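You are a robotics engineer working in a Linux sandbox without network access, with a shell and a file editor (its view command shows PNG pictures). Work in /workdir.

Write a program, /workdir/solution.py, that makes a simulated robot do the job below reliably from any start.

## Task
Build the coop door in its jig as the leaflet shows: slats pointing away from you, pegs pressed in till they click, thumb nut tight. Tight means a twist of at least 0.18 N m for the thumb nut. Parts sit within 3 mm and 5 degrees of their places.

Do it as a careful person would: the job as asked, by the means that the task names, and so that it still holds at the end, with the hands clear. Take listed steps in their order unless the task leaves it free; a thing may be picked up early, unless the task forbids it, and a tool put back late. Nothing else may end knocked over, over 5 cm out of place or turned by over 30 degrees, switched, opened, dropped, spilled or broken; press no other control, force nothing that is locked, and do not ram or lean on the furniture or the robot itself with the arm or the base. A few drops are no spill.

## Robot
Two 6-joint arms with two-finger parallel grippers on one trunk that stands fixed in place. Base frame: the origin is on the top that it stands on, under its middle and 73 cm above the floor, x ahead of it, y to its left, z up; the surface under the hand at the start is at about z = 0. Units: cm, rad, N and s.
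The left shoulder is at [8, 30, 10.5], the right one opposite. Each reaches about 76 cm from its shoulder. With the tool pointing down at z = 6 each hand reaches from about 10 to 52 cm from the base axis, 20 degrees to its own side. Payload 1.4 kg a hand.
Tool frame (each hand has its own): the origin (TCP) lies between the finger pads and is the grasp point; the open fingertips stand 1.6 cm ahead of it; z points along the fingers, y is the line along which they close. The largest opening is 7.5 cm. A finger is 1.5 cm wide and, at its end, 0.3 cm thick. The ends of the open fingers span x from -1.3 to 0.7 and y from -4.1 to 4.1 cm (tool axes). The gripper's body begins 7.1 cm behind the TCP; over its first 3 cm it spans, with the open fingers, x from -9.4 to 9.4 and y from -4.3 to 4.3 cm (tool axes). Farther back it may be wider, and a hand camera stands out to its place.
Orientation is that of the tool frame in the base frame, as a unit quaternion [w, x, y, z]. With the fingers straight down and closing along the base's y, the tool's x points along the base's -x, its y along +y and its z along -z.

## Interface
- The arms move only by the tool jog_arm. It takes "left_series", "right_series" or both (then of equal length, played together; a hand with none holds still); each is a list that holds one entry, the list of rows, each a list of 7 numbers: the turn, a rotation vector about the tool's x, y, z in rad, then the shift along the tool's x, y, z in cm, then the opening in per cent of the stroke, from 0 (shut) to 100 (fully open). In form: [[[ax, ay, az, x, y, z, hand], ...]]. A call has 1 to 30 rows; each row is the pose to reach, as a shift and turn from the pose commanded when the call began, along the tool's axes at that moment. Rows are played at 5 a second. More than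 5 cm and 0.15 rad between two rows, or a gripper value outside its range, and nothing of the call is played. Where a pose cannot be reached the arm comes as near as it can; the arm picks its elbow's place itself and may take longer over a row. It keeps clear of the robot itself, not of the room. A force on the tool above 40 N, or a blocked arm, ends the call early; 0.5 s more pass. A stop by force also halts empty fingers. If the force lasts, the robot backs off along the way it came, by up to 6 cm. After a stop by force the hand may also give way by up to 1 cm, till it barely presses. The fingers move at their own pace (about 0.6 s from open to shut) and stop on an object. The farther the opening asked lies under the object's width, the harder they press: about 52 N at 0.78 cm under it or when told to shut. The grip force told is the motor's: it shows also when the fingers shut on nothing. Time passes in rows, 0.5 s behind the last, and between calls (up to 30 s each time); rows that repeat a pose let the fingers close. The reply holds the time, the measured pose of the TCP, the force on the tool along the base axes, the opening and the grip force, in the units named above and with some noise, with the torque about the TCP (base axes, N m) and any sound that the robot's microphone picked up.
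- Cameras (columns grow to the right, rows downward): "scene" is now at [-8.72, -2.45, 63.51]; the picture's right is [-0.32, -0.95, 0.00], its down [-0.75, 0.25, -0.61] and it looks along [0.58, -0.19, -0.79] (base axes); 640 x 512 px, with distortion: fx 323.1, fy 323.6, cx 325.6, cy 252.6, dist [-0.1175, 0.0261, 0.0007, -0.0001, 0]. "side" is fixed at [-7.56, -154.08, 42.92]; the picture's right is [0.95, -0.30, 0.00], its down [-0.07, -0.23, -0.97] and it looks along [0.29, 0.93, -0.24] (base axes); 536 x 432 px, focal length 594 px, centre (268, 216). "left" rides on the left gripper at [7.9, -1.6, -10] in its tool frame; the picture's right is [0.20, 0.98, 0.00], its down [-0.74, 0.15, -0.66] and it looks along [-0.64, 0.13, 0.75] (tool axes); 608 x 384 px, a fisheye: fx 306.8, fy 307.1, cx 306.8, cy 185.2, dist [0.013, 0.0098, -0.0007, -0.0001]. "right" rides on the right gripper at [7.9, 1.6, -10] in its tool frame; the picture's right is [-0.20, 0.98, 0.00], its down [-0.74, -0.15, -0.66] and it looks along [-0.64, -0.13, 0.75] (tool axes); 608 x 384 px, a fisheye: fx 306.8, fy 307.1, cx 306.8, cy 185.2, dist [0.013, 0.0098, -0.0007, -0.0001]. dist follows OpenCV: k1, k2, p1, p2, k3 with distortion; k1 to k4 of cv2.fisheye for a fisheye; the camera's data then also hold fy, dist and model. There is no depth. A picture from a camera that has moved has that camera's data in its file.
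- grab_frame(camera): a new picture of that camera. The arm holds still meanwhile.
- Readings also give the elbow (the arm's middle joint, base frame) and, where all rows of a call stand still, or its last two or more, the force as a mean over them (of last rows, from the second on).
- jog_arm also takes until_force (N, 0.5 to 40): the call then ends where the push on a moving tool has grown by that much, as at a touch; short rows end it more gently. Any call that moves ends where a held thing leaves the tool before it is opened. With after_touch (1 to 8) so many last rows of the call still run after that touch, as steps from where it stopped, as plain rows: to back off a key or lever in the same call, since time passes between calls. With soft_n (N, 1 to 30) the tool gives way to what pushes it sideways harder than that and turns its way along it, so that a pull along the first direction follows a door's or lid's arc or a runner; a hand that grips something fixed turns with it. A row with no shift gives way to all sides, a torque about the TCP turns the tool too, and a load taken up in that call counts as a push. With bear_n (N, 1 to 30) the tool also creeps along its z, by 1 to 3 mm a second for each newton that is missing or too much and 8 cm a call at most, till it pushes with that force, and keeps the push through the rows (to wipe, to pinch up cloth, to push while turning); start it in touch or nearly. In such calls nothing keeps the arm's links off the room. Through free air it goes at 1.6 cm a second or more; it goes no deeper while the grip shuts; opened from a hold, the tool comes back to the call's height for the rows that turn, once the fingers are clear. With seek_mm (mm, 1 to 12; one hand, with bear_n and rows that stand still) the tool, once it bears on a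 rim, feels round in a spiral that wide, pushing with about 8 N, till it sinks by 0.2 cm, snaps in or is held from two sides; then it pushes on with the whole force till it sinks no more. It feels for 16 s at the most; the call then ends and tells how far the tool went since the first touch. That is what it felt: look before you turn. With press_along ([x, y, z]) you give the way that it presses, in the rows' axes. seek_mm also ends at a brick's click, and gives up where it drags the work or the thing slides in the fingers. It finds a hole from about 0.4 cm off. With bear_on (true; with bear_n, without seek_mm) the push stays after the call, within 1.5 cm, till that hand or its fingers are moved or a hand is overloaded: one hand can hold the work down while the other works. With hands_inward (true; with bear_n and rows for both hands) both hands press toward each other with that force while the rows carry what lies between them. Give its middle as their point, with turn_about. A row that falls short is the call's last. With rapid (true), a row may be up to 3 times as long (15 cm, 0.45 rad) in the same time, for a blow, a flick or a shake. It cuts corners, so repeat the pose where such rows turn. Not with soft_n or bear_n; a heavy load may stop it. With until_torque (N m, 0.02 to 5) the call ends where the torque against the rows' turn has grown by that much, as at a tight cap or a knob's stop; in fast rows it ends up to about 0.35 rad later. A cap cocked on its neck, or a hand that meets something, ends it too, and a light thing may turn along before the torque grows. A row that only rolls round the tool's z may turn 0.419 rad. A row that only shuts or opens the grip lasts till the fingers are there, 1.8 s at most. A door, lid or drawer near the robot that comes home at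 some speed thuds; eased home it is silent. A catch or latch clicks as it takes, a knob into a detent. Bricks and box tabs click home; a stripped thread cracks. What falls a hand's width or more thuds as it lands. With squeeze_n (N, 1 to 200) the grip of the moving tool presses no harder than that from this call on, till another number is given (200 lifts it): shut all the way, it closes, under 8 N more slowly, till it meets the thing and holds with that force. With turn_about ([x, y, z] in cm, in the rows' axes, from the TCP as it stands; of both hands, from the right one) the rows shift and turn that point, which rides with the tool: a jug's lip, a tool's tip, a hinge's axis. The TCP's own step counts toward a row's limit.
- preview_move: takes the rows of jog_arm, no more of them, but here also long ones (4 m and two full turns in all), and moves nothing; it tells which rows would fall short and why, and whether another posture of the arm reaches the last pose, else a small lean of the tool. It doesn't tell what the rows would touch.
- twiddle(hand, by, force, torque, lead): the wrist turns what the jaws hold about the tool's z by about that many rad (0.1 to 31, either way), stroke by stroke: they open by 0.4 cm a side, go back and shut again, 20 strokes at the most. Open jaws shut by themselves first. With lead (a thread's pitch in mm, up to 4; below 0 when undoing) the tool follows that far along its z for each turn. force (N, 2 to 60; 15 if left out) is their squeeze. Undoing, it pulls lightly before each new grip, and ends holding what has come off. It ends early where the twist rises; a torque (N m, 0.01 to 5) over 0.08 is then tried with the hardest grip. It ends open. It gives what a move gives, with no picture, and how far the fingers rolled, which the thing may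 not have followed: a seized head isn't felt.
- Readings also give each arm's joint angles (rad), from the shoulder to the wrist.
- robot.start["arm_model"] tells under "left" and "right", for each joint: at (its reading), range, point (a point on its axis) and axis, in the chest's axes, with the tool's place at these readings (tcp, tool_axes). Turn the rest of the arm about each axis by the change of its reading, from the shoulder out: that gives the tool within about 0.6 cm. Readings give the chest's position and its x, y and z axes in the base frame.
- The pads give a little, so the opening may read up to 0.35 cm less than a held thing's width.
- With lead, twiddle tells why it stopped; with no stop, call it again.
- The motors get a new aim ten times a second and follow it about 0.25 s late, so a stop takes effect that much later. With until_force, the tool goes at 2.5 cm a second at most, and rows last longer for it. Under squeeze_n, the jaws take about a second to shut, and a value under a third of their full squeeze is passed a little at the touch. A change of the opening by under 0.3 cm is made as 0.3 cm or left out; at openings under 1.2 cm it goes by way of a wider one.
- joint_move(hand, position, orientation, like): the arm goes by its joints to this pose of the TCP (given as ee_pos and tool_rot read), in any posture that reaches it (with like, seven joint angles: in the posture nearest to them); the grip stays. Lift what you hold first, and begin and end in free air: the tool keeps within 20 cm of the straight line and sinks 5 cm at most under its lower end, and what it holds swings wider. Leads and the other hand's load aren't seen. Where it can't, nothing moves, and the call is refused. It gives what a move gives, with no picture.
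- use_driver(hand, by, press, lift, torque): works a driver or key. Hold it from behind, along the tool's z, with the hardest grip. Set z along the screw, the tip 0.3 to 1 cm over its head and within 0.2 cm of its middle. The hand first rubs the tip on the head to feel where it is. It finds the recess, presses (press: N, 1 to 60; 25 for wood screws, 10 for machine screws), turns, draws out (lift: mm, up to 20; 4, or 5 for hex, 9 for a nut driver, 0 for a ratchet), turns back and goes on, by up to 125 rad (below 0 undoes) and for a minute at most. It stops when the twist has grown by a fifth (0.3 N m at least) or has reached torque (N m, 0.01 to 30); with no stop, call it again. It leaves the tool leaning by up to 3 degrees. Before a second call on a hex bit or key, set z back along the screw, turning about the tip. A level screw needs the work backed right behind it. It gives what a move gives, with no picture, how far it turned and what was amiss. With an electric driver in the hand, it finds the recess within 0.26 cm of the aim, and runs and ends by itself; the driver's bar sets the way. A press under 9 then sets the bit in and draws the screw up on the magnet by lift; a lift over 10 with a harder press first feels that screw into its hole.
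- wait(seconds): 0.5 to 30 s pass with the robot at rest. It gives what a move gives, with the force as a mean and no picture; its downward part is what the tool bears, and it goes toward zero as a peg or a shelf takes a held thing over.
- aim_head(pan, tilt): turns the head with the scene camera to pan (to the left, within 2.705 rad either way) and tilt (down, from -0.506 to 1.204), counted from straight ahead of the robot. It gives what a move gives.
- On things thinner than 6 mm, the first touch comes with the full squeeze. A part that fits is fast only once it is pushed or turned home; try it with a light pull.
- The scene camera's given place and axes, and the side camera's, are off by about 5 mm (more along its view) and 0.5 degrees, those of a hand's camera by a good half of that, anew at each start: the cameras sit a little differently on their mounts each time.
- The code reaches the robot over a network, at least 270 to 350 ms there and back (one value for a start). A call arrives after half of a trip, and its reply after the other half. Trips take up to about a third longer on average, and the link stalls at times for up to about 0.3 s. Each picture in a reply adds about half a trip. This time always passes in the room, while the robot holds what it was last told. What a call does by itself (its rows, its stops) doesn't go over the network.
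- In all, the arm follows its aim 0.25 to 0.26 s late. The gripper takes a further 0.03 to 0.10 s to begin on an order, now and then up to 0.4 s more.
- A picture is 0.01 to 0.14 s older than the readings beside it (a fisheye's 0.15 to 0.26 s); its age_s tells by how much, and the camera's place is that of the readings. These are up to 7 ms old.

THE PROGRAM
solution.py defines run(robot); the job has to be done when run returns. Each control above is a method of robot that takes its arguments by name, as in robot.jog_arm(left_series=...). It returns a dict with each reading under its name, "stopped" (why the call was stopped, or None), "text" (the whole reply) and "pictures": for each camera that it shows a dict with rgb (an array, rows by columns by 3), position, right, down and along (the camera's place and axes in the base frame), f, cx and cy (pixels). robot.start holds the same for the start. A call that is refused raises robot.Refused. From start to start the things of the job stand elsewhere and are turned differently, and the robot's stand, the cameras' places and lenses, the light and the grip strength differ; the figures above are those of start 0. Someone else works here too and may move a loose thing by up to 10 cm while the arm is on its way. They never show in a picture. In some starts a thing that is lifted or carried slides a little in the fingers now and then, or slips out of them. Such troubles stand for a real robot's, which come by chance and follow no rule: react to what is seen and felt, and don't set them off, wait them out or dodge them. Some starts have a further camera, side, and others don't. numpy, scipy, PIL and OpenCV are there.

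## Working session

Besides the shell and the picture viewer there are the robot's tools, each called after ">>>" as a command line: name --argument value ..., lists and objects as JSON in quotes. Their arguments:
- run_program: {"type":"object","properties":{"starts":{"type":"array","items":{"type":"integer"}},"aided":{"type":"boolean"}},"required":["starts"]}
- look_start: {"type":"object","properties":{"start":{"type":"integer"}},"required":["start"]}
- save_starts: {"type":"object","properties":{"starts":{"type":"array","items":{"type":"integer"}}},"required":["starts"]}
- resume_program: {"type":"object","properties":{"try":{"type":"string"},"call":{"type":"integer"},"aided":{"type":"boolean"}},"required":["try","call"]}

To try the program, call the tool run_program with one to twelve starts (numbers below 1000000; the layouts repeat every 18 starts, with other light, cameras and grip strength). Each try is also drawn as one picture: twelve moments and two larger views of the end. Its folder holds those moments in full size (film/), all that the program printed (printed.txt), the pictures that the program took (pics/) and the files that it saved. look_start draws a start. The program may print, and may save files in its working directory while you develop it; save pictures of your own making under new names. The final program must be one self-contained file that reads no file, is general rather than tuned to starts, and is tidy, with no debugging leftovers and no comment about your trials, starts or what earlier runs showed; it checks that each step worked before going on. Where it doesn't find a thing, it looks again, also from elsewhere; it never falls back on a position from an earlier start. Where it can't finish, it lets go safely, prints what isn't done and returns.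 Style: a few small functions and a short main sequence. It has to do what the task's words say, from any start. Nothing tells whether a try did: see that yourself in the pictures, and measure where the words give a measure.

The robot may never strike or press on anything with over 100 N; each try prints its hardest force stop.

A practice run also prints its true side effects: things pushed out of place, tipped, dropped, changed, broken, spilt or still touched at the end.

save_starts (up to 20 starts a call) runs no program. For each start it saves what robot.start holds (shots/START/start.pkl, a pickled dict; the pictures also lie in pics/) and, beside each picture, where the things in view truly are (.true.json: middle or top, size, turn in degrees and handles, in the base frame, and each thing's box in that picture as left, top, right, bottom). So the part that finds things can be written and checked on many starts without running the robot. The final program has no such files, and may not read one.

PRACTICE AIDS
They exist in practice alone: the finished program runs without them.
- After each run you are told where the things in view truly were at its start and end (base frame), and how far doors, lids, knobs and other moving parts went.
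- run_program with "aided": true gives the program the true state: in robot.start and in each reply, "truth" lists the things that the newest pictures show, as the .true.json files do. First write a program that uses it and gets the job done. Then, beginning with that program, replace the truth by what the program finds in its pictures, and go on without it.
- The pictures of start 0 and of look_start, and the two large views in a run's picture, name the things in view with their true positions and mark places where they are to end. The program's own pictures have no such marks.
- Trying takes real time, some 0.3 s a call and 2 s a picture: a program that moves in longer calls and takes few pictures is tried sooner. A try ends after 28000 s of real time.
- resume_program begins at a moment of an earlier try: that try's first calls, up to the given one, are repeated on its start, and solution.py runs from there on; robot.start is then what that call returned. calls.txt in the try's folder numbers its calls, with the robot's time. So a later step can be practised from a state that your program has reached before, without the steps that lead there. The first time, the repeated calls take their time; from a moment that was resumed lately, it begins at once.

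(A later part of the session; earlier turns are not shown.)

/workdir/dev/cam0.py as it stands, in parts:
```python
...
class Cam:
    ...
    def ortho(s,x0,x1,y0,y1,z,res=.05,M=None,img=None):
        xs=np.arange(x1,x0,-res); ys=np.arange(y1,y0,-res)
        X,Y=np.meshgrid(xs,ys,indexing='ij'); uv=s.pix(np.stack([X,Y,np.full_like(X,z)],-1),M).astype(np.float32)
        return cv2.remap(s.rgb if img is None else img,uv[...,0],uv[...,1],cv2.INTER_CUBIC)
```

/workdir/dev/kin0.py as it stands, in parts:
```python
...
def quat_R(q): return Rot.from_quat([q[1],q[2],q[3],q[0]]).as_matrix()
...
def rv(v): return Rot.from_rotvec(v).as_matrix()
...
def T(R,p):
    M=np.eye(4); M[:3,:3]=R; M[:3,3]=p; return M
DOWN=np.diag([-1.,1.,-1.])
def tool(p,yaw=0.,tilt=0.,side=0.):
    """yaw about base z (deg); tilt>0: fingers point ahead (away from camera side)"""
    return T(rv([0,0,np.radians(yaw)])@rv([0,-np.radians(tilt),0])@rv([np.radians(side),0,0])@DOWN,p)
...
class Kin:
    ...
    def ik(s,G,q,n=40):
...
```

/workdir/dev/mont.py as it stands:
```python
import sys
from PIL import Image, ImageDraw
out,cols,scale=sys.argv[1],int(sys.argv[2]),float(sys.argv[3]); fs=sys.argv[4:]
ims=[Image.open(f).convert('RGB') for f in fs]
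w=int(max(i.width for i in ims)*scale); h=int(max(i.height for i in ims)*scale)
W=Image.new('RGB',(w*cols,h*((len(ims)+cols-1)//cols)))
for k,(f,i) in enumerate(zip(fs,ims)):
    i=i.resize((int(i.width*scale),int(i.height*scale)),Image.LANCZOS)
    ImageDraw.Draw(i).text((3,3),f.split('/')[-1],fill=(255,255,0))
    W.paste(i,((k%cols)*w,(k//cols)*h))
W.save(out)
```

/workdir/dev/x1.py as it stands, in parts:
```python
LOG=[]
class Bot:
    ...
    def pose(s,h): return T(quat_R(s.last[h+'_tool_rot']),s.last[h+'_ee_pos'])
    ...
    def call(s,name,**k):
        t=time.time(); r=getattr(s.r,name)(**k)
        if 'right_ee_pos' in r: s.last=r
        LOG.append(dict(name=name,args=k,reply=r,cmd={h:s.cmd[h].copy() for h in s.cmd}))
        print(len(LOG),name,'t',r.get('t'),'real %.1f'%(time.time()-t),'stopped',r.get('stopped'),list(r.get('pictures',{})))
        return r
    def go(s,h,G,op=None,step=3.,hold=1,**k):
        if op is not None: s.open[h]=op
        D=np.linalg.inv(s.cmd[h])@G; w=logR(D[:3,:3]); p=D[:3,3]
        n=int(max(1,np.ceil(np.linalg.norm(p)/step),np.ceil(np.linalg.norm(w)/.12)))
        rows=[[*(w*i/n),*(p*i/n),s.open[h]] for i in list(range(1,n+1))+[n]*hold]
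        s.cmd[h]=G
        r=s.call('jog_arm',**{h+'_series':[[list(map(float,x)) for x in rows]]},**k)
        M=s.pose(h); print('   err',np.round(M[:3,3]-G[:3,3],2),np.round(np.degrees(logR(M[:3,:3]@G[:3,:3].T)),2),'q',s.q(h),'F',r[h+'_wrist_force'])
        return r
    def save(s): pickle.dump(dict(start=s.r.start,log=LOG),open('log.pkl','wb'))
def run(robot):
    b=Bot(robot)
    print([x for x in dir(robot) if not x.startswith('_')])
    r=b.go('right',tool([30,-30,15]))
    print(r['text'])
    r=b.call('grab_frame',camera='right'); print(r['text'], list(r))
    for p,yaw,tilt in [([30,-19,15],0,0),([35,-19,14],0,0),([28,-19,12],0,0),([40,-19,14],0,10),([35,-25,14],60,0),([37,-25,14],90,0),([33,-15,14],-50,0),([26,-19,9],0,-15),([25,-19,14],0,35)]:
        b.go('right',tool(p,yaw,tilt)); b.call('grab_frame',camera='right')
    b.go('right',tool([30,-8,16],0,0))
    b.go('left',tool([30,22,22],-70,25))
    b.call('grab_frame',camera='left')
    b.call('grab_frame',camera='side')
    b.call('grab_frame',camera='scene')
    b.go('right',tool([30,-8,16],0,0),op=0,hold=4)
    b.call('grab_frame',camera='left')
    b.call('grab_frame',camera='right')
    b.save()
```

View /workdir/tmp/a.png

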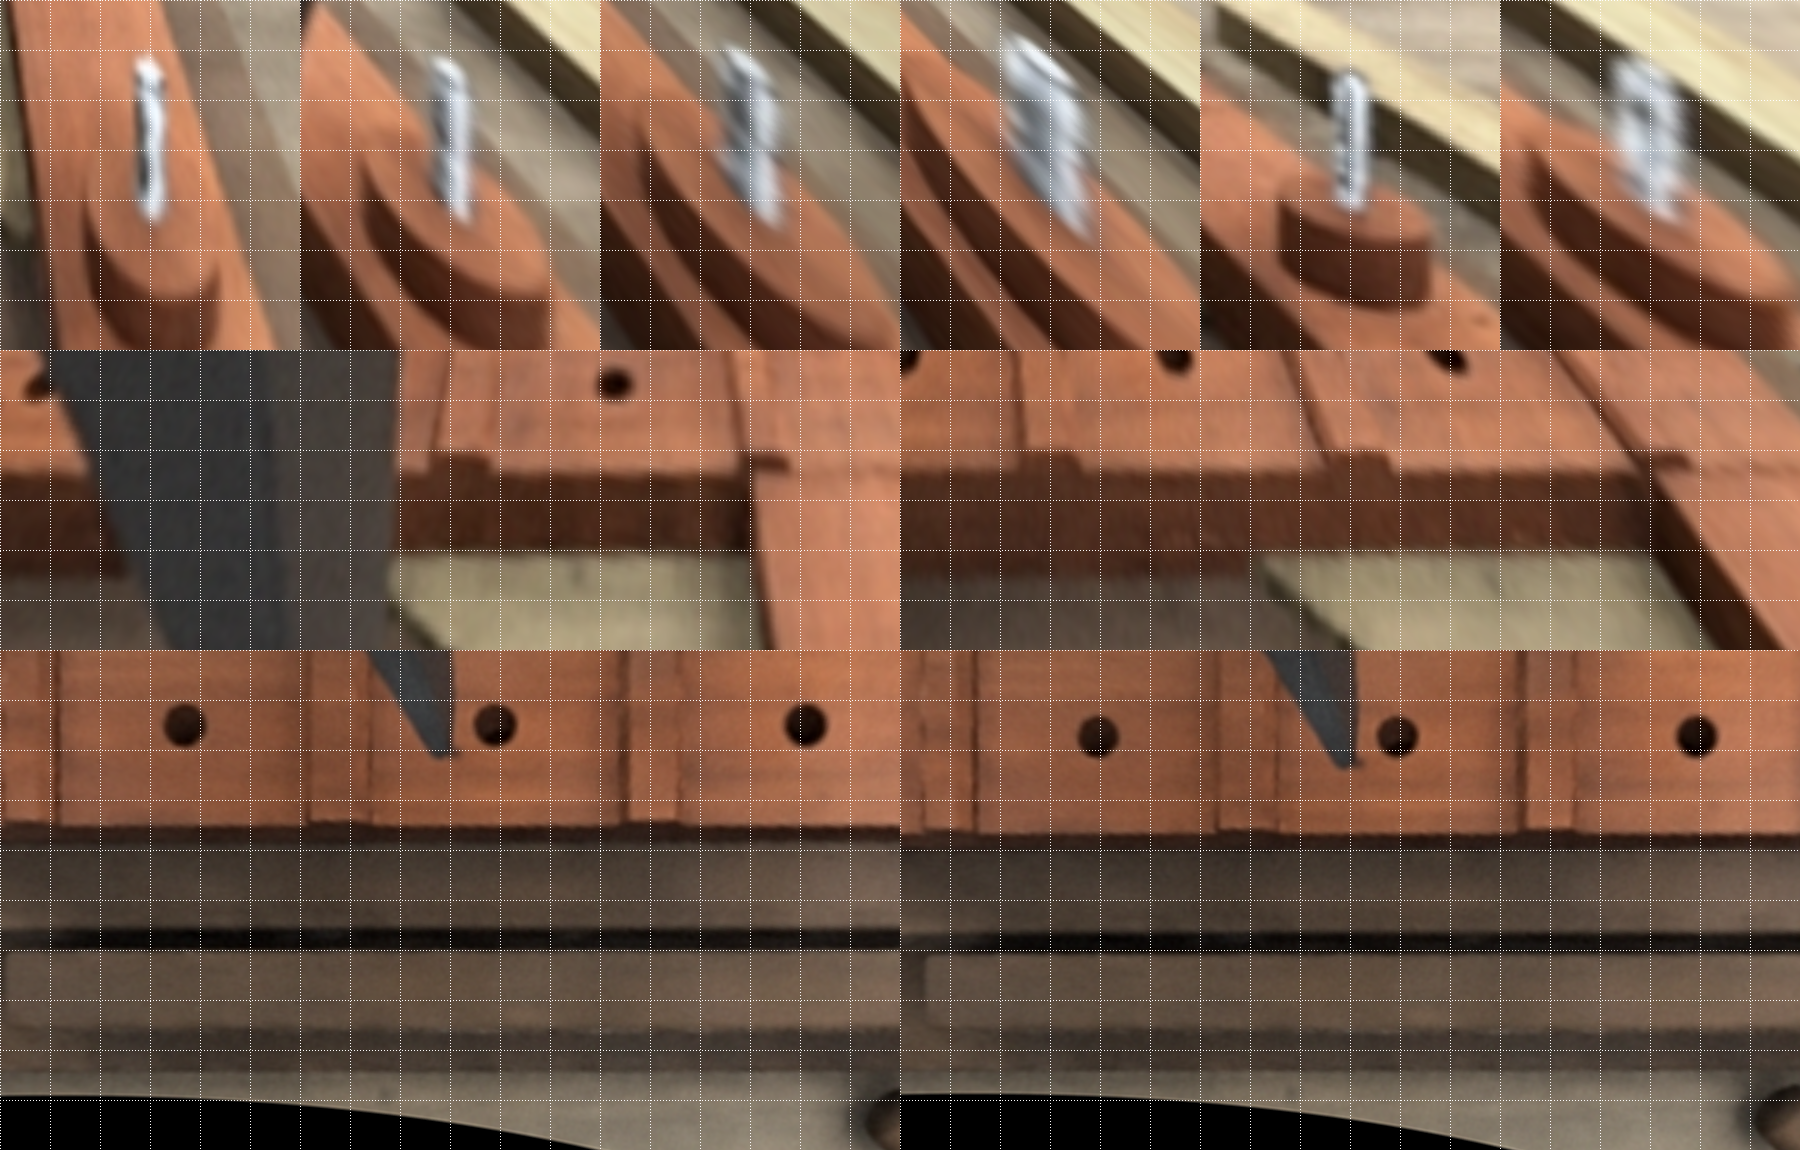

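```bash
cd /workdir
python3 - <<'EOF'
s=open('/workdir/dev/x1.py').read()
s=s[:s.index('def run(robot)')]
s=s.replace("print(len(LOG),name,'t',r.get('t'),'real %.1f'%(time.time()-t),'stopped',r.get('stopped'),list(r.get('pictures',{})))","if r.get('stopped'): print(len(LOG),name,'stopped',r.get('stopped'))")
s=s.replace("M=s.pose(h); print('   err'","M=s.pose(h)\n        if VERB: print(len(LOG),'   err'")
open('/workdir/dev/bot0.py','w').write('VERB=False\n'+s)
EOF
cat > dev/x2.py <<'EOF'
def run(robot):
    b=Bot(robot); K=Kin(robot.start,'right')
    p=b.pose('right')[:3,3]
    b.go('right',tool([28,-40,15],0,10))
    pic=lambda: b.call('grab_frame',camera='right')
    P=np.array([30,-19,14.])
    b.go('right',tool(P))
    for i in range(4): b.call('wait',seconds=.5)
    b.call('wait',seconds=3); pic()
    for ax in range(3):
        for d in [1]*5+[-1]*8+[1]*3:
            P[ax]+=.1*d; b.go('right',tool(P),hold=2); pic()
    for yaw in [.5,1,1.5,2,1.5,1,.5,0,-.5,-1]:
        b.go('right',tool(P,yaw),hold=2); pic()
    G=T(rv([0,0,np.radians(40)])@rv([0,-np.radians(95),0])@DOWN,[32,-5,45])
    b.go('right',tool([32,-15,25],20,40)); b.go('right',G)
    b.call('aim_head',pan=-.2,tilt=.55)
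    for roll,op in[(0,100),(-90,100),(-90,0),(90,0),(90,100),(90,25)]:
        b.go('right',G@T(rv([0,0,np.radians(roll)]),[0,0,0]),op=op,hold=4); b.call('grab_frame',camera='scene'); b.call('grab_frame',camera='side'); pic()
    b.save()
EOF
python3 - <<'EOF'
import sys; sys.path.insert(0,'/workdir/dev')
from kin0 import *
st=pickle.load(open('/workdir/shots/2/start.pkl','rb'))
K=Kin(st,'right')
G=T(rv([0,0,np.radians(40)])@rv([0,-np.radians(95),0])@DOWN,[32,-5,45])
for roll in(0,-90,90): print(K.ik(G@T(rv([0,0,np.radians(roll)]),[0,0,0]),K.at))
print(K.ik(tool([32,-15,25],20,40),K.at))
EOF
cat dev/kin0.py dev/bot0.py dev/x2.py > solution.py
```

```text
(array([ 0.82663223, -0.45949714,  1.72330416,  0.21902046,  1.69888472,
       -0.01126766]), np.float64(1.0036632622739975e-06))
(array([ 1.0377988 , -0.48548587,  1.93091411,  0.03285403,  1.90915564,
       -1.60159275]), np.float64(0.00010561507583997133))
(array([ 0.59859957, -0.52348365,  1.94684917,  0.05979892,  1.47171848,
        1.57948809]), np.float64(2.596660722132727e-05))
(array([ 0.57977321, -0.26263063,  1.65294286,  1.06637321,  1.71836829,
        0.17809487]), np.float64(5.075920868569292e-06))
```

>>> run_program --starts '[5,0]'

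```text
start 5: the program crashed; ended at 148 s after 140 calls; force stops 0; side effects: none; picture: runs/004_start5/film.png
truly, at the start (base frame, cm): pointed brace middle [30.3, -42.2, 0.8], turned 2.0 degrees; pointed slat middle [37.2, 4.8, 0.6], turned -81.0 degrees; pointed slat middle [37.6, 14.3, 0.6], turned -92.0 degrees; pointed slat middle [27.4, 23.8, 0.6], turned -94.0 degrees; pointed slat middle [39.6, 35.8, 0.6], turned 97.0 degrees; turn button middle [39.9, -54.7, 0.6], turned 134.0 degrees; wooden peg middle [57.3, -39.5, 0.7], turned 64.0 degrees; wooden peg middle [7.2, -44.3, 0.7], turned -104.0 degrees; wooden peg middle [10.6, -52.9, 0.7], turned 89.0 degrees; wooden peg middle [47.7, -56.2, 0.7], turned -142.0 degrees; wooden peg middle [18.5, -51.0, 0.7], turned -131.0 degrees; wooden peg middle [12.8, -59.1, 0.7], turned -82.0 degrees; wooden peg middle [29.6, -70.1, 0.7], turned 109.0 degrees; wooden peg middle [16.0, -65.0, 0.7], turned -96.0 degrees; thumb nut middle [36.7, -69.9, 0.8], turned -64.0 degrees; door frame middle [37.0, -19.0, 4.3], turned -90.0 degrees
truly, at the end (base frame, cm): pointed brace middle [30.3, -42.2, 0.8], turned 2.0 degrees; pointed slat middle [37.2, 4.8, 0.6], turned -81.0 degrees; pointed slat middle [37.6, 14.3, 0.6], turned -92.0 degrees; pointed slat middle [27.4, 23.8, 0.6], turned -94.0 degrees; pointed slat middle [39.6, 35.8, 0.6], turned 97.0 degrees; turn button middle [39.9, -54.7, 0.6], turned 134.0 degrees; wooden peg middle [18.5, -51.0, 0.7], turned -131.0 degrees; wooden peg middle [12.8, -59.1, 0.7], turned -82.0 degrees; wooden peg middle [29.6, -70.1, 0.7], turned 109.0 degrees; wooden peg middle [16.0, -65.0, 0.7], turned -96.0 degrees; thumb nut middle [36.7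, -69.9, 0.8], turned -64.0 degrees; door frame middle [37.0, -19.0, 4.3], turned -90.0 degrees
Traceback (most recent call last):
  File "solution.py", line 86, in run
    b.go('right',G@T(rv([0,0,np.radians(roll)]),[0,0,0]),op=op,hold=4); b.call('grab_frame',camera='scene'); b.call('grab_frame',camera='side'); pic()
    ~~~~^^^^^^^^^^^^^^^^^^^^^^^^^^^^^^^^^^^^^^^^^^^^^^^^^^^^^^^^^^^^^^
  File "solution.py", line 63, in go
    r=s.call('jog_arm',**{h+'_series':[[list(map(float,x)) for x in rows]]},**k)
  File "solution.py", line 52, in call
    t=time.time(); r=getattr(s.r,name)(**k)
                     ~~~~~~~~~~~~~~~~~^^^^^
Refused: the rows must be a list of 1 to 30 entries

start 0: the program crashed; ended at 160 s after 140 calls; force stops 0; side effects: none; picture: runs/004_start0/film.png
truly, at the start (base frame, cm): pointed brace middle [37.0, -43.5, 0.8], turned 0.0 degrees; pointed slat middle [37.5, 4.8, 0.6], turned -86.0 degrees; pointed slat middle [34.4, 14.0, 0.6], turned -94.0 degrees; pointed slat middle [29.9, 23.9, 0.6], turned -86.0 degrees; pointed slat middle [42.9, 32.5, 0.6], turned -86.0 degrees; turn button middle [47.3, -49.6, 0.6], turned -75.0 degrees; wooden peg middle [39.4, -61.5, 0.7], turned 19.0 degrees; wooden peg middle [39.3, -52.5, 0.7], turned -15.0 degrees; wooden peg middle [16.3, -46.4, 0.7], turned 130.0 degrees; wooden peg middle [42.8, -72.2, 0.7], turned 4.0 degrees; wooden peg middle [30.2, -69.8, 0.7], turned -55.0 degrees; wooden peg middle [28.1, -38.7, 0.7], turned -8.0 degrees; wooden peg middle [22.0, -70.3, 0.7], turned 36.0 degrees; wooden peg middle [7.8, -49.1, 0.7], turned -22.0 degrees; thumb nut middle [46.9, -63.0, 0.8], turned 51.0 degrees; peg block middle [28.0, -57.5, 1.1], turned -90.0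 degrees
truly, at the end (base frame, cm): pointed brace middle [37.0, -43.5, 0.8], turned 0.0 degrees; pointed slat middle [37.5, 4.8, 0.6], turned -86.0 degrees; pointed slat middle [34.4, 14.0, 0.6], turned -94.0 degrees; pointed slat middle [29.9, 23.9, 0.6], turned -86.0 degrees; pointed slat middle [42.9, 32.5, 0.6], turned -86.0 degrees; turn button middle [47.3, -49.6, 0.6], turned -75.0 degrees; wooden peg middle [39.4, -61.5, 0.7], turned 19.0 degrees; wooden peg middle [39.3, -52.5, 0.7], turned -15.0 degrees; wooden peg middle [16.3, -46.4, 0.7], turned 130.0 degrees; wooden peg middle [42.8, -72.2, 0.7], turned 4.0 degrees; wooden peg middle [30.2, -69.8, 0.7], turned -55.0 degrees; wooden peg middle [28.1, -38.7, 0.7], turned -8.0 degrees; wooden peg middle [22.0, -70.3, 0.7], turned 36.0 degrees; wooden peg middle [7.8, -49.1, 0.7], turned -22.0 degrees; thumb nut middle [46.9, -63.0, 0.8], turned 51.0 degrees; door frame middle [37.0, -19.0, 4.3], turned -90.0 degrees
Traceback (most recent call last):
  File "solution.py", line 86, in run
    b.go('right',G@T(rv([0,0,np.radians(roll)]),[0,0,0]),op=op,hold=4); b.call('grab_frame',camera='scene'); b.call('grab_frame',camera='side'); pic()
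    ~~~~^^^^^^^^^^^^^^^^^^^^^^^^^^^^^^^^^^^^^^^^^^^^^^^^^^^^^^^^^^^^^^
  File "solution.py", line 63, in go
    r=s.call('jog_arm',**{h+'_series':[[list(map(float,x)) for x in rows]]},**k)
  File "solution.py", line 52, in call
    t=time.time(); r=getattr(s.r,name)(**k)
                     ~~~~~~~~~~~~~~~~~^^^^^
Refused: the rows must be a list of 1 to 30 entries
```

```bash
cd /workdir; python3 - <<'EOF'
s=open('/workdir/dev/bot0.py').read()
s=s.replace("        rows=[[*(w*i/n)","        if n+hold>30:\n            s.go(h,s.cmd[h]@T(rv(w/2),p/2),op,step,0,**k); return s.go(h,G,op,step,hold,**k)\n        rows=[[*(w*i/n)")
s+='''
def run(robot):
    b=Bot(robot)
    try: main(robot,b)
    finally: b.save()
'''
open('/workdir/dev/bot0.py','w').write(s)
EOF
cat > dev/holes0.py <<'EOF'
from kin0 import *; from cam0 import *
from scipy.optimize import least_squares
from scipy import ndimage as ni
import json
from PIL import Image
def load(f):
    d=json.load(open(f[:-4]+'.json')); d['rgb']=np.array(Image.open(f).convert('RGB')); return Cam(d)
GR=np.array([[37+sx*9.5,-19+(k-1.5)*6.2,3.4] for sx in(-1,1) for k in range(4)])
def holes(c,M=None):
    res=.04; o=c.ortho(24,50,-32,-6,3.4,res,M).astype(np.float32); g=o[...,0]
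    bg=cv2.morphologyEx(g,cv2.MORPH_CLOSE,cv2.getStructuringElement(cv2.MORPH_RECT,(41,41)))
    d=1-g/np.maximum(bg,1); lab,n=ni.label(d>.4); out=[]
    for i,sl in enumerate(ni.find_objects(lab)):
        h,w=[(s.stop-s.start)*res for s in sl]
        if max(h,w)>1.4 or min(h,w)<.55: continue
        m=lab==i+1; a=m.sum()*res*res
        if not .3<a<1 : continue
        ring=ni.binary_dilation(m,iterations=8)&~ni.binary_dilation(m,iterations=4); col=o[ring]
        if (col[:,0]>1.3*col[:,1]).mean()<.97: continue
        mm=ni.binary_dilation(m,iterations=4); w=np.clip((d-.15)/.4,0,1)*mm
        r0,c0=ni.center_of_mass(w); out.append([50-r0*res,-6-c0*res,3.4])
    return np.array(out)
def pnp(c,M0):
    H=holes(c); H=np.array([h for h in H if np.linalg.norm(GR[:,:2]-h[:2],axis=1).min()<2.5])
    idx=[np.argmin(np.linalg.norm(GR[:,:2]-h[:2],axis=1)) for h in H]; uv=c.pix(H)
    E=lambda x:T(rv(x[3:]),M0[:3,3]+x[:3]-rv(x[3:])@M0[:3,3])
    s=least_squares(lambda x:np.r_[(c.pix(GR[idx],E(x)@c.M)-uv).ravel()/.15,x[:3],x[3:]/.06],np.zeros(6),loss='soft_l1')
    return E(s.x),s.x,len(idx),s.cost
EOF
cat > dev/a4.py <<'EOF'
import sys,glob; sys.path.insert(0,'/workdir/dev')
from holes0 import *
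np.set_printoptions(suppress=True,linewidth=200)
for run,s in(('004_start5',5),('004_start0',0)):
    st=pickle.load(open(f'shots/{s}/start.pkl','rb')); K=Kin(st,'right')
    X=np.linalg.inv(T(quat_R(st['right_tool_rot']),st['right_ee_pos']))@Cam(st['pictures']['right']).M
    fs=sorted(glob.glob(f'runs/{run}/pics/*_right.png'))[1:60]
    cm=[(30,-19,14,0)]; P=np.array([30,-19,14.])
    for ax in range(3):
        for d in [1]*5+[-1]*8+[1]*3: P[ax]+=.1*d; cm.append((*P,0))
    cm+=[(*P,y) for y in [.5,1,1.5,2,1.5,1,.5,0,-.5,-1]]
    for f,cc in zip(fs,cm):
        c=load(f); M=c.M@np.linalg.inv(X); E,x,n,cost=pnp(c,M); G=tool(cc[:3],cc[3]); q,_=K.ik(M,K.at); qc,_=K.ik(G,q)
        print(np.round(cc,1),'rd-cmd',np.round((M-G)[:3,3]*10,1),'dq',np.round((q-qc)*1000).astype(int),'true-rd',np.round(x[:3]*10,1),np.round(np.degrees(x[3:]),2),n)
    break
EOF
python3 dev/a4.py
```

```text
[ 30 -19  14   0] rd-cmd [ 2.  -0.7  0.3] dq [-3  3 -5 -2  0 -9] true-rd [ 6.2 -2.8 -1.8] [0.49 0.68 1.96] 8
[ 30.1 -19.   14.    0. ] rd-cmd [ 1.1 -0.7  0.3] dq [-2 -1 -1 -3  0 -8] true-rd [ 6.1 -2.9 -1.8] [0.55 0.66 1.97] 8
[ 30.2 -19.   14.    0. ] rd-cmd [ 0.9 -0.7  0.4] dq [-2 -1 -1 -2  0 -7] true-rd [ 6.1 -2.4 -1.7] [0.44 0.75 1.99] 8
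[ 30.3 -19.   14.    0. ] rd-cmd [ 0.6 -0.5  0.4] dq [-1 -2  0 -2  0 -5] true-rd [ 6.2 -2.2 -1.9] [0.42 0.73 2.02] 8
[ 30.4 -19.   14.    0. ] rd-cmd [ 0.4 -0.4  0.2] dq [-1 -2  1 -2  0 -4] true-rd [ 6.  -2.2 -1.8] [0.41 0.68 2.07] 8
[ 30.5 -19.   14.    0. ] rd-cmd [ 0.1 -0.   0.1] dq [ 0 -2  1 -2  0 -3] true-rd [ 5.9 -2.3 -1.8] [0.43 0.7  2.06] 8
[ 30.4 -19.   14.    0. ] rd-cmd [ 1.2 -0.3  0.2] dq [-2  1 -3 -2  0 -4] true-rd [ 6.2 -1.8 -1.7] [0.27 0.86 2.09] 7
[ 30.3 -19.   14.    0. ] rd-cmd [ 1.6 -0.3 -0.1] dq [-2  4 -5 -1  0 -5] true-rd [ 6.1 -2.3 -2.1] [0.43 0.79 2.06] 8
[ 30.2 -19.   14.    0. ] rd-cmd [ 1.2 -0.3 -1. ] dq [-1  6 -2 -1  0 -6] true-rd [ 6.3 -2.7 -2.1] [0.37 0.87 1.94] 8
[ 30.1 -19.   14.    0. ] rd-cmd [ 1.5 -0.1 -0.6] dq [-1  7 -5  0  0 -6] true-rd [ 6.6 -3.2 -2.3] [0.46 0.85 1.86] 8
[ 30. -19.  14.   0.] rd-cmd [ 0.9 -0.4 -0.9] dq [-1  6 -2  0  0 -6] true-rd [ 6.4 -3.3 -2.3] [0.38 0.88 1.8 ] 8
[ 29.9 -19.   14.    0. ] rd-cmd [ 0.2 -1.  -1. ] dq [-3  3  2 -1  0 -7] true-rd [ 6.5 -3.1 -1.7] [0.32 0.94 1.83] 7
[ 29.8 -19.   14.    0. ] rd-cmd [ 1.1 -1.  -1.1] dq [-4  6 -2  0  0 -8] true-rd [ 6.6 -3.  -1.8] [0.28 0.96 1.82] 7
[ 29.7 -19.   14.    0. ] rd-cmd [ 0.6 -0.7 -1.2] dq [-2  5  0 -1  0 -7] true-rd [ 6.5 -3.5 -1.8] [0.41 0.82 1.8 ] 8
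[ 29.8 -19.   14.    0. ] rd-cmd [-0.3 -0.4 -1. ] dq [ 0  2  2  0  0 -5] true-rd [ 6.6 -3.5 -1.4] [0.34 0.93 1.79] 7
[ 29.9 -19.   14.    0. ] rd-cmd [ 0.1 -0.5  0.3] dq [-1 -1  0  0  0 -4] true-rd [ 6.2 -2.9 -1.9] [0.34 0.76 1.87] 8
[ 30. -19.  14.   0.] rd-cmd [-0.4 -0.4  0.3] dq [ 0 -2  1  0  0 -3] true-rd [ 6.1 -2.9 -1.8] [0.39 0.76 1.88] 8
[ 30.  -18.9  14.    0. ] rd-cmd [ 0.1 -0.7  0.3] dq [-2 -2  0  0  0 -6] true-rd [ 6.2 -3.3 -1.8] [0.34 0.77 1.8 ] 8
[ 30.  -18.8  14.    0. ] rd-cmd [ 0.5 -0.6 -0.4] dq [-2  2  0 -1  0 -7] true-rd [ 6.  -3.5 -1.6] [0.3  0.88 1.78] 7
[ 30.  -18.7  14.    0. ] rd-cmd [ 0.5 -0.5 -0.5] dq [-1  1  0 -2  0 -6] true-rd [ 6.4 -3.4 -1.7] [0.36 0.76 1.81] 8
[ 30.  -18.6  14.    0. ] rd-cmd [ 0.8 -0.6 -0.1] dq [-2  1 -1 -1  0 -7] true-rd [ 6.4 -3.5 -1.8] [0.38 0.84 1.79] 8
[ 30.  -18.5  14.    0. ] rd-cmd [ 0.6 -1.  -0.3] dq [-3  0  1 -2  0 -8] true-rd [ 6.2 -3.6 -1.7] [0.43 0.75 1.8 ] 8
[ 30.  -18.6  14.    0. ] rd-cmd [ 0.6 -0.3 -0.3] dq [-1  1 -1 -1  0 -5] true-rd [ 6.1 -3.2 -1.8] [0.43 0.74 1.86] 8
[ 30.  -18.7  14.    0. ] rd-cmd [ 0.9 -0.1 -0.6] dq [-1  3 -1 -2  0 -2] true-rd [ 5.9 -2.3 -1.4] [0.28 0.93 2.01] 7
[ 30.  -18.8  14.    0. ] rd-cmd [ 1.   0.4 -0.5] dq [ 0  4 -3 -1  0  1] true-rd [ 5.6 -2.2 -1.8] [0.43 0.79 2.1 ] 8
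[ 30.  -18.9  14.    0. ] rd-cmd [ 0.5  0.7 -0.6] dq [ 1  4 -2 -1  0  3] true-rd [ 5.9 -1.7 -1.9] [0.25 0.89 2.1 ] 7
[ 30. -19.  14.   0.] rd-cmd [ 0.4  0.4 -1. ] dq [ 0  4  0 -1  0  6] true-rd [ 6.  -1.9 -2. ] [0.36 0.85 2.05] 8
[ 30.  -19.1  14.    0. ] rd-cmd [ 0.4  1.3 -1.1] dq [ 3  6 -1 -1  0  9] true-rd [ 5.9 -2.1 -2. ] [0.44 0.82 2.06] 8
[ 30.  -19.2  14.    0. ] rd-cmd [-0.6  0.7 -1.5] dq [ 2  3  3 -1  0 10] true-rd [ 5.8 -2.  -1.7] [0.33 0.98 2.05] 7
[ 30.  -19.3  14.    0. ] rd-cmd [-0.4  1.1 -1.4] dq [ 3  5  1  0  0 11] true-rd [ 5.9 -2.  -1.9] [0.29 0.97 2.02] 7
[ 30.  -19.2  14.    0. ] rd-cmd [-0.6  0.5 -1.3] dq [2 3 3 0 0 8] true-rd [ 6.2 -2.5 -1.9] [0.3  0.97 1.93] 7
[ 30.  -19.1  14.    0. ] rd-cmd [-0.5  0.1 -1.4] dq [ 0  3  3 -1  0  4] true-rd [ 6.2 -3.  -1.6] [0.27 0.94 1.74] 7
[ 30. -19.  14.   0.] rd-cmd [-0.3 -0.5 -1.1] dq [-1  2  3 -1  0  1] true-rd [ 6.3 -3.1 -1.6] [0.27 0.9  1.72] 7
[ 30.  -19.   14.1   0. ] rd-cmd [ 0.9 -0.1 -0.5] dq [-2  1  0 -3  0  1] true-rd [ 6.5 -3.  -1.9] [0.39 0.72 1.76] 8
[ 30.  -19.   14.2   0. ] rd-cmd [ 1.   0.6 -0.5] dq [ 0  1  0 -4  0  3] true-rd [ 6.7 -3.7 -2.3] [0.43 0.68 1.76] 8
[ 30.  -19.   14.3   0. ] rd-cmd [ 0.9  0.2 -1.1] dq [-1  1  3 -6  0  2] true-rd [ 6.5 -3.4 -2.1] [0.47 0.74 1.85] 8
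[ 30.  -19.   14.4   0. ] rd-cmd [ 1.3  0.4 -0.8] dq [ 0  2  1 -6  0  2] true-rd [ 6.3 -3.3 -1.9] [0.38 0.71 1.75] 8
[ 30.  -19.   14.5   0. ] rd-cmd [ 1.2  0.  -1.3] dq [-2  1  3 -7  0  1] true-rd [ 6.3 -2.8 -1.6] [0.29 0.84 1.82] 7
[ 30.  -19.   14.4   0. ] rd-cmd [ 1.3  0.4 -0.4] dq [ 0  2 -1 -4  0  2] true-rd [ 6.4 -3.1 -1.5] [0.28 0.84 1.8 ] 7
[ 30.  -19.   14.3   0. ] rd-cmd [ 1.  -0.   0.1] dq [-2  2 -3 -1  0  1] true-rd [ 6.  -3.  -1.7] [0.36 0.78 1.83] 8
[ 30.  -19.   14.2   0. ] rd-cmd [-0.6 -0.2 -0. ] dq [0 0 0 3 0 2] true-rd [ 6.3 -3.4 -1.9] [0.39 0.84 1.79] 8
[ 30.  -19.   14.1   0. ] rd-cmd [-0.7 -0.2  0.9] dq [ 0  1 -4  6  0  2] true-rd [ 6.3 -3.2 -1.9] [0.34 0.88 1.78] 8
[ 30. -19.  14.   0.] rd-cmd [-1.  -0.4  0.5] dq [ 0  1 -3  7  0  2] true-rd [ 6.1 -3.  -1.4] [0.26 0.96 1.76] 7
[ 30.  -19.   13.9   0. ] rd-cmd [-0.9 -0.1  0.4] dq [ 1  2 -3  7  0  2] true-rd [ 6.  -3.5 -1.8] [0.36 0.86 1.76] 8
[ 30.  -19.   13.8   0. ] rd-cmd [-1.3 -0.9 -0.1] dq [-1  1  0  6  0  2] true-rd [ 6.1 -2.8 -1.5] [0.32 1.04 1.88] 7
[ 30.  -19.   13.7   0. ] rd-cmd [-1.4 -0.7  0.4] dq [ 0  1 -2  8  0  2] true-rd [ 6.  -3.3 -1.8] [0.46 0.87 1.85] 8
[ 30.  -19.   13.8   0. ] rd-cmd [-1.5 -0.5 -0.6] dq [0 1 3 5 0 2] true-rd [ 6.1 -3.2 -1.5] [0.34 0.96 1.81] 7
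[ 30.  -19.   13.9   0. ] rd-cmd [ 0.1 -0.1  0.1] dq [ 0  2 -2  2  0  1] true-rd [ 6.2 -3.  -1.7] [0.36 0.77 1.82] 8
[ 30. -19.  14.   0.] rd-cmd [ 0.5 -0.  -0.5] dq [-1  2  0 -2  0  1] true-rd [ 6.2 -2.8 -1.7] [0.35 0.78 1.85] 8
[ 30.  -19.   14.    0.5] rd-cmd [ 0.9  0.1 -0.3] dq [-2  2 -1 -2  0  8] true-rd [ 6.1 -2.8 -1.6] [0.24 0.92 1.78] 7
[ 30. -19.  14.   1.] rd-cmd [ 0.5  0.4 -0.3] dq [-1  1  0 -2  0  9] true-rd [ 6.4 -3.4 -1.8] [0.36 0.85 1.71] 8
[ 30.  -19.   14.    1.5] rd-cmd [1.  0.4 0.2] dq [-1  1 -2 -1  0  9] true-rd [ 6.3 -3.5 -1.9] [0.42 0.75 1.71] 8
[ 30. -19.  14.   2.] rd-cmd [0.9 0.3 0.2] dq [-2  0 -1 -2  0  9] true-rd [ 6.2 -2.9 -1.9] [0.34 0.83 1.78] 8
[ 30.  -19.   14.    1.5] rd-cmd [-0.3 -0.2 -0.8] dq [-1  0  4 -2  0  2] true-rd [ 6.2 -2.7 -2. ] [0.31 0.87 1.81] 8
[ 30. -19.  14.   1.] rd-cmd [-0.1 -0.6 -0.6] dq [-1  0  2 -1  0 -5] true-rd [ 6.2 -2.4 -2.1] [0.4  0.8  1.95] 8
[ 30.  -19.   14.    0.5] rd-cmd [ 0.2 -0.9 -0.6] dq [ -1   1   1  -1   0 -12] true-rd [ 5.9 -2.2 -2.1] [0.44 0.81 2.05] 8
[ 30. -19.  14.   0.] rd-cmd [ 0.  -0.2 -0.6] dq [ 1  1  1 -1  0 -9] true-rd [ 6.  -2.4 -1.9] [0.35 0.84 2.05] 8
[ 30.  -19.   14.   -0.5] rd-cmd [ 0.1 -0.5 -0.7] dq [  0   1   1  -2   0 -10] true-rd [ 6.  -1.9 -1.9] [0.34 0.84 2.12] 8
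[ 30. -19.  14.  -1.] rd-cmd [ 0.4 -0.4 -0.6] dq [  0   2   0  -1   0 -11] true-rd [ 5.7 -2.2 -2.1] [0.42 0.81 2.13] 8
```

```bash
cd /workdir; ls runs/004_start5/pics | tail -20 | tr '\n' ' '; cat > dev/a5.py <<'EOF'
import sys,glob; sys.path.insert(0,'/workdir/dev')
from holes0 import *
st=pickle.load(open(f'shots/5/start.pkl','rb'))
X=np.linalg.inv(T(quat_R(st['right_tool_rot']),st['right_ee_pos']))@Cam(st['pictures']['right']).M
sc=sorted(glob.glob('runs/004_start5/pics/*_scene.png'))[-3:]; rs=sorted(glob.glob('runs/004_start5/pics/*_right.png'))[-3:]
out=[]
for k,(a,b) in enumerate(zip(sc,rs)):
    c=load(a); M=load(b).M@np.linalg.inv(X); print(np.round(np.linalg.inv(M)@c.M,2)[:3,3])
    u,v=np.meshgrid(np.arange(-15,15,.05),np.arange(-25,5,.05))
    P=np.stack([0*u,u,v],-1) if k==0 else np.stack([u,0*u,v],-1)
    uv=c.pix(P@M[:3,:3].T+M[:3,3]).astype(np.float32); im=cv2.remap(c.rgb,uv[...,0],uv[...,1],cv2.INTER_CUBIC)
    im=(255*(im/255.)**.6).astype(np.uint8); im[::100,::4]=(255,0,0); im[::4,::100]=(255,0,0); out.append(im)
Image.fromarray(np.hstack(out)).save('tmp/a.png')
EOF
python3 dev/a5.py
```

```text
145_right.json 145_right.png 151_scene.json 151_scene.png 152_side.json 152_side.png 153_right.json 153_right.png 155_scene.json 155_scene.png 156_side.json 156_side.png 157_right.json 157_right.png 159_scene.json 159_scene.png 160_side.json 160_side.png 161_right.json 161_right.png [-23.67  27.29 -26.41]
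[-27.41 -23.86 -26.32]
[-27.48 -23.81 -26.26]
```

View /workdir/tmp/a.png

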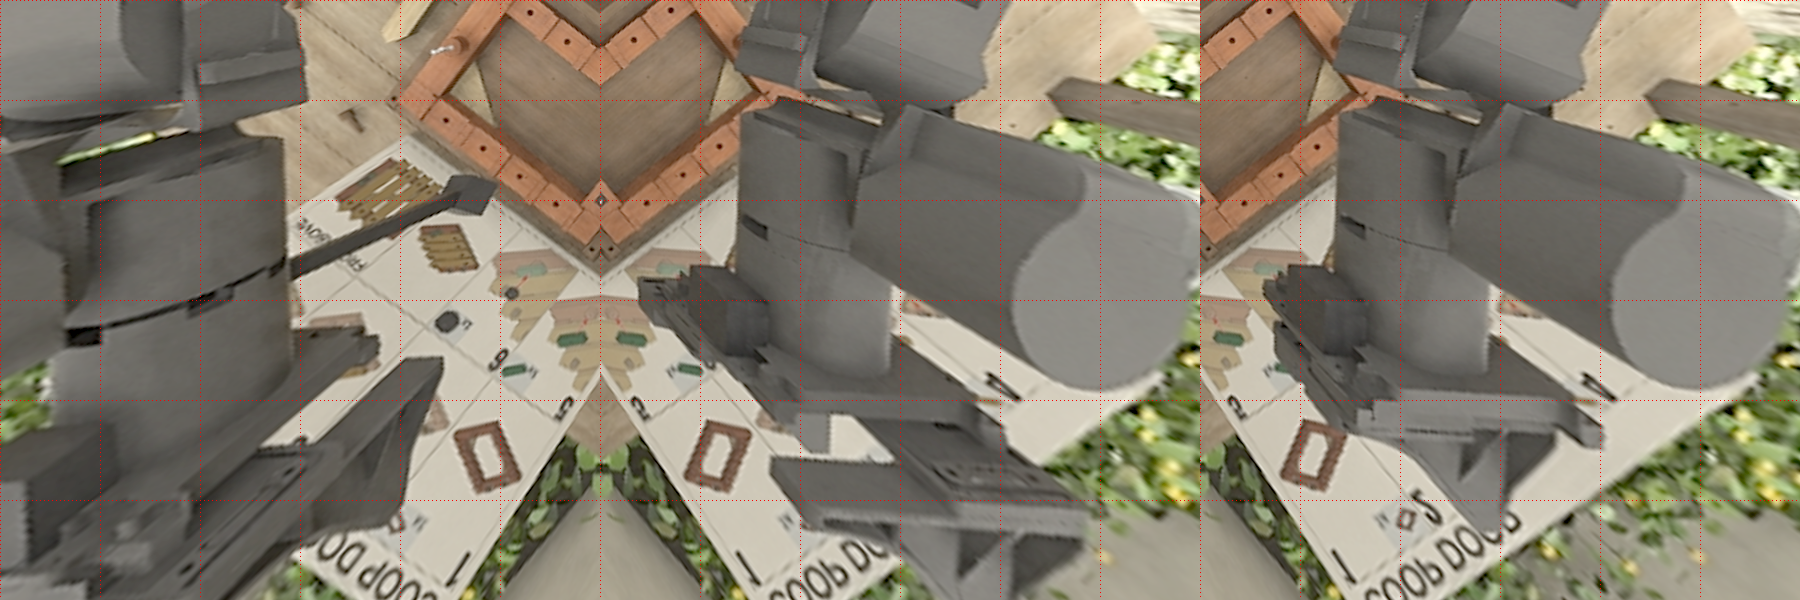

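```bash
cd /workdir; cat > dev/x3.py <<'EOF'
def facing(p,cam,zdir,sgn):
    y=np.array(cam)-p; y*=sgn/np.linalg.norm(y); z=np.array(zdir,float); z-=y*(z@y); z/=np.linalg.norm(z)
    return T(np.array([np.cross(y,z),y,z]).T,p)
def main(robot,b):
    pic=lambda: b.call('grab_frame',camera='right')
    b.go('right',tool([25,-50,14],-40,5),hold=3); pic()
    for p,yaw,tilt in[([39,-55,8],0,0),([39,-57,5],-30,0),([39,-57,6],-100,-25),([44,-52,6],-20,0),([46,-60,5],-30,0),([43,-60,4],-40,35),([36,-61.5,4],0,35),([39.4,-58,4],-90,35),([48,-43.5,8],0,5),([26,-43.5,8],0,-10),([26,-43.5,14],0,-5),([28,-57,8],-30,0)]:
        b.go('right',tool(p,yaw,tilt),hold=4); pic()
    b.go('right',tool([28,-40,20],0,30))
    b.call('aim_head',pan=0,tilt=.6)
    G=facing(np.array([20,3,42.]),[-7,0,65],[0.3,1,0],-1)
    b.go('right',G)
    for op,dz in[(0,0),(25,0),(100,0),(100,6),(25,6)]:
        b.go('right',G@T(np.eye(3),[0,0,dz]),op=op,hold=4); b.call('grab_frame',camera='scene'); pic()
EOF
python3 - <<'EOF'
import sys; sys.path.insert(0,'/workdir/dev')
from kin0 import *
exec(open('/workdir/dev/x3.py').read())
st=pickle.load(open('/workdir/shots/2/start.pkl','rb'))
K=Kin(st,'right')
for s in(1,-1): print(K.ik(facing(np.array([20,3,42.]),[-7,0,65],[0.3,1,0],s),K.at,100))
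for p,yaw,tilt in[([39,-55,8],0,0),([39,-57,5],-30,0),([39,-57,6],-100,-25),([44,-52,6],-20,0),([46,-60,5],-30,0),([43,-60,4],-40,35),([36,-61.5,4],0,35),([39.4,-58,4],-90,35),([48,-43.5,8],0,5),([26,-43.5,8],0,-10),([26,-43.5,14],0,-5),([28,-57,8],-30,0)]:
    q,e=K.ik(tool(p,yaw,tilt),K.at,100); print(p,yaw,tilt,np.round(q,2),round(e,2))
EOF
```

```text
(array([ 0.78956091, -0.44321288,  2.03149862, -0.28462433,  0.87256634,
        0.89471011]), np.float64(9.532845622000557e-05))
(array([ 0.92838039, -0.26881991,  2.57872524, -1.06720661,  1.05662375,
        2.05949   ]), np.float64(41.34609251937027))
[39, -55, 8] 0 0 [-0.59  0.74  0.99  1.41  1.57 -0.59] 0.0
[39, -57, 5] -30 0 [-0.67  0.85  0.92  1.37  1.57 -0.15] 0.0
[39, -57, 6] -100 -25 [-0.88  1.09  0.51  1.54  1.24  0.82] 14.28
[44, -52, 6] -20 0 [-0.51  0.94  0.71  1.49  1.57 -0.16] 0.0
[46, -60, 5] -30 0 [-0.63  1.3   0.07  1.54  1.57 -0.11] 3.83
[43, -60, 4] -40 35 [-0.68  0.45  1.68  0.4   1.58  0.02] 0.0
[36, -61.5, 4] 0 35 [-0.92  0.42  1.7   0.62  1.1  -0.82] 0.0
[39.4, -58, 4] -90 35 [-0.58  0.44  1.67  0.67  2.07  0.89] 0.0
[48, -43.5, 8] 0 5 [-0.29  0.82  0.83  1.4   1.55 -0.29] 0.0
[26, -43.5, 8] 0 -10 [-0.46  0.19  1.84  1.27  1.65 -0.45] 0.0
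[26, -43.5, 14] 0 -5 [-0.48  0.09  1.69  1.44  1.61 -0.48] 0.0
[28, -57, 8] -30 0 [-0.85  0.46  1.43  1.25  1.57 -0.32] 0.0
```

```bash
cd /workdir; sed -i 's/(\[39,-57,6\],-100,-25)/([33,-57,6],-110,-15)/; s/(\[46,-60,5\],-30,0)/([44,-60,5],-30,10)/; s/\[0.3,1,0\],-1)/[0.3,1,0],1)/' dev/x3.py; cat dev/kin0.py dev/bot0.py dev/x3.py > solution.py
```

```text
(no output)
```

>>> run_program --starts '[0]' --aided true

```text
start 0: the program ran to its end; ended at 76 s after 44 calls; force stops 0; side effects: none; picture: runs/005_start0/film.png
truly, at the start (base frame, cm): pointed brace middle [37.0, -43.5, 0.8], turned 0.0 degrees; pointed slat middle [37.5, 4.8, 0.6], turned -86.0 degrees; pointed slat middle [34.4, 14.0, 0.6], turned -94.0 degrees; pointed slat middle [29.9, 23.9, 0.6], turned -86.0 degrees; pointed slat middle [42.9, 32.5, 0.6], turned -86.0 degrees; turn button middle [47.3, -49.6, 0.6], turned -75.0 degrees; wooden peg middle [39.4, -61.5, 0.7], turned 19.0 degrees; wooden peg middle [39.3, -52.5, 0.7], turned -15.0 degrees; wooden peg middle [16.3, -46.4, 0.7], turned 130.0 degrees; wooden peg middle [42.8, -72.2, 0.7], turned 4.0 degrees; wooden peg middle [30.2, -69.8, 0.7], turned -55.0 degrees; wooden peg middle [28.1, -38.7, 0.7], turned -8.0 degrees; wooden peg middle [22.0, -70.3, 0.7], turned 36.0 degrees; wooden peg middle [7.8, -49.1, 0.7], turned -22.0 degrees; thumb nut middle [46.9, -63.0, 0.8], turned 51.0 degrees; peg block middle [28.0, -57.5, 1.1], turned -90.0 degrees
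truly, at the end (base frame, cm): pointed brace middle [37.0, -43.5, 0.8], turned 0.0 degrees; pointed slat middle [37.5, 4.8, 0.6], turned -86.0 degrees; pointed slat middle [34.4, 14.0, 0.6], turned -94.0 degrees; pointed slat middle [29.9, 23.9, 0.6], turned -86.0 degrees; pointed slat middle [42.9, 32.5, 0.6], turned -86.0 degrees; turn button middle [47.3, -49.6, 0.6], turned -75.0 degrees; wooden peg middle [39.0, -64.0, 0.7], turned -22.0 degrees; wooden peg middle [39.3, -52.5, 0.7], turned -15.0 degrees; wooden peg middle [16.3, -46.4, 0.7], turned 130.0 degrees; wooden peg middle [42.8, -72.2, 0.7], turned 4.0 degrees; wooden peg middle [30.2, -69.8, 0.7], turned -55.0 degrees; wooden peg middle [28.1, -38.7, 0.7], turned -8.0 degrees; wooden peg middle [22.0, -70.3, 0.7], turned 36.0 degrees; wooden peg middle [7.8, -49.1, 0.7], turned -22.0 degrees; thumb nut middle [46.9, -63.0, 0.8], turned 51.0 degrees
```

```bash
cd /workdir; P=runs/005_start0/pics; python3 dev/mont.py tmp/b.png 3 1 $(ls $P/*_right.png | sed -n '3,11p'); cat > dev/a5.py <<'EOF'
import sys,glob; sys.path.insert(0,'/workdir/dev')
from holes0 import *
st=pickle.load(open(f'shots/0/start.pkl','rb'))
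X=np.linalg.inv(T(quat_R(st['right_tool_rot']),st['right_ee_pos']))@Cam(st['pictures']['right']).M
sc=sorted(glob.glob('runs/005_start0/pics/*_scene.png'))[-5:]; rs=sorted(glob.glob('runs/005_start0/pics/*_right.png'))[-5:]
out=[]
for k,(a,b) in enumerate(zip(sc,rs)):
    if k not in(0,2): continue
    c=load(a); M=load(b).M@np.linalg.inv(X); print(np.round(np.linalg.inv(M)@c.M,2)[:3,3])
    u,v=np.meshgrid(np.arange(-15,15,.035),np.arange(-25,5,.035))
    P=np.stack([u,0*u,v],-1)
    uv=c.pix(P@M[:3,:3].T+M[:3,3]).astype(np.float32); im=cv2.remap(c.rgb,uv[...,0],uv[...,1],cv2.INTER_CUBIC)
    im=(255*(im/255.)**.6).astype(np.uint8)
    for g in range(6): i=round(g*5/.035); im[i,::4]=(255,0,0); im[::4,i]=(255,0,0)
    out.append(im)
Image.fromarray(np.hstack(out)).save('tmp/a.png')
EOF
python3 dev/a5.py
```

```text
[-1.14 36.32  0.  ]
[-0.94 36.37  0.  ]
```

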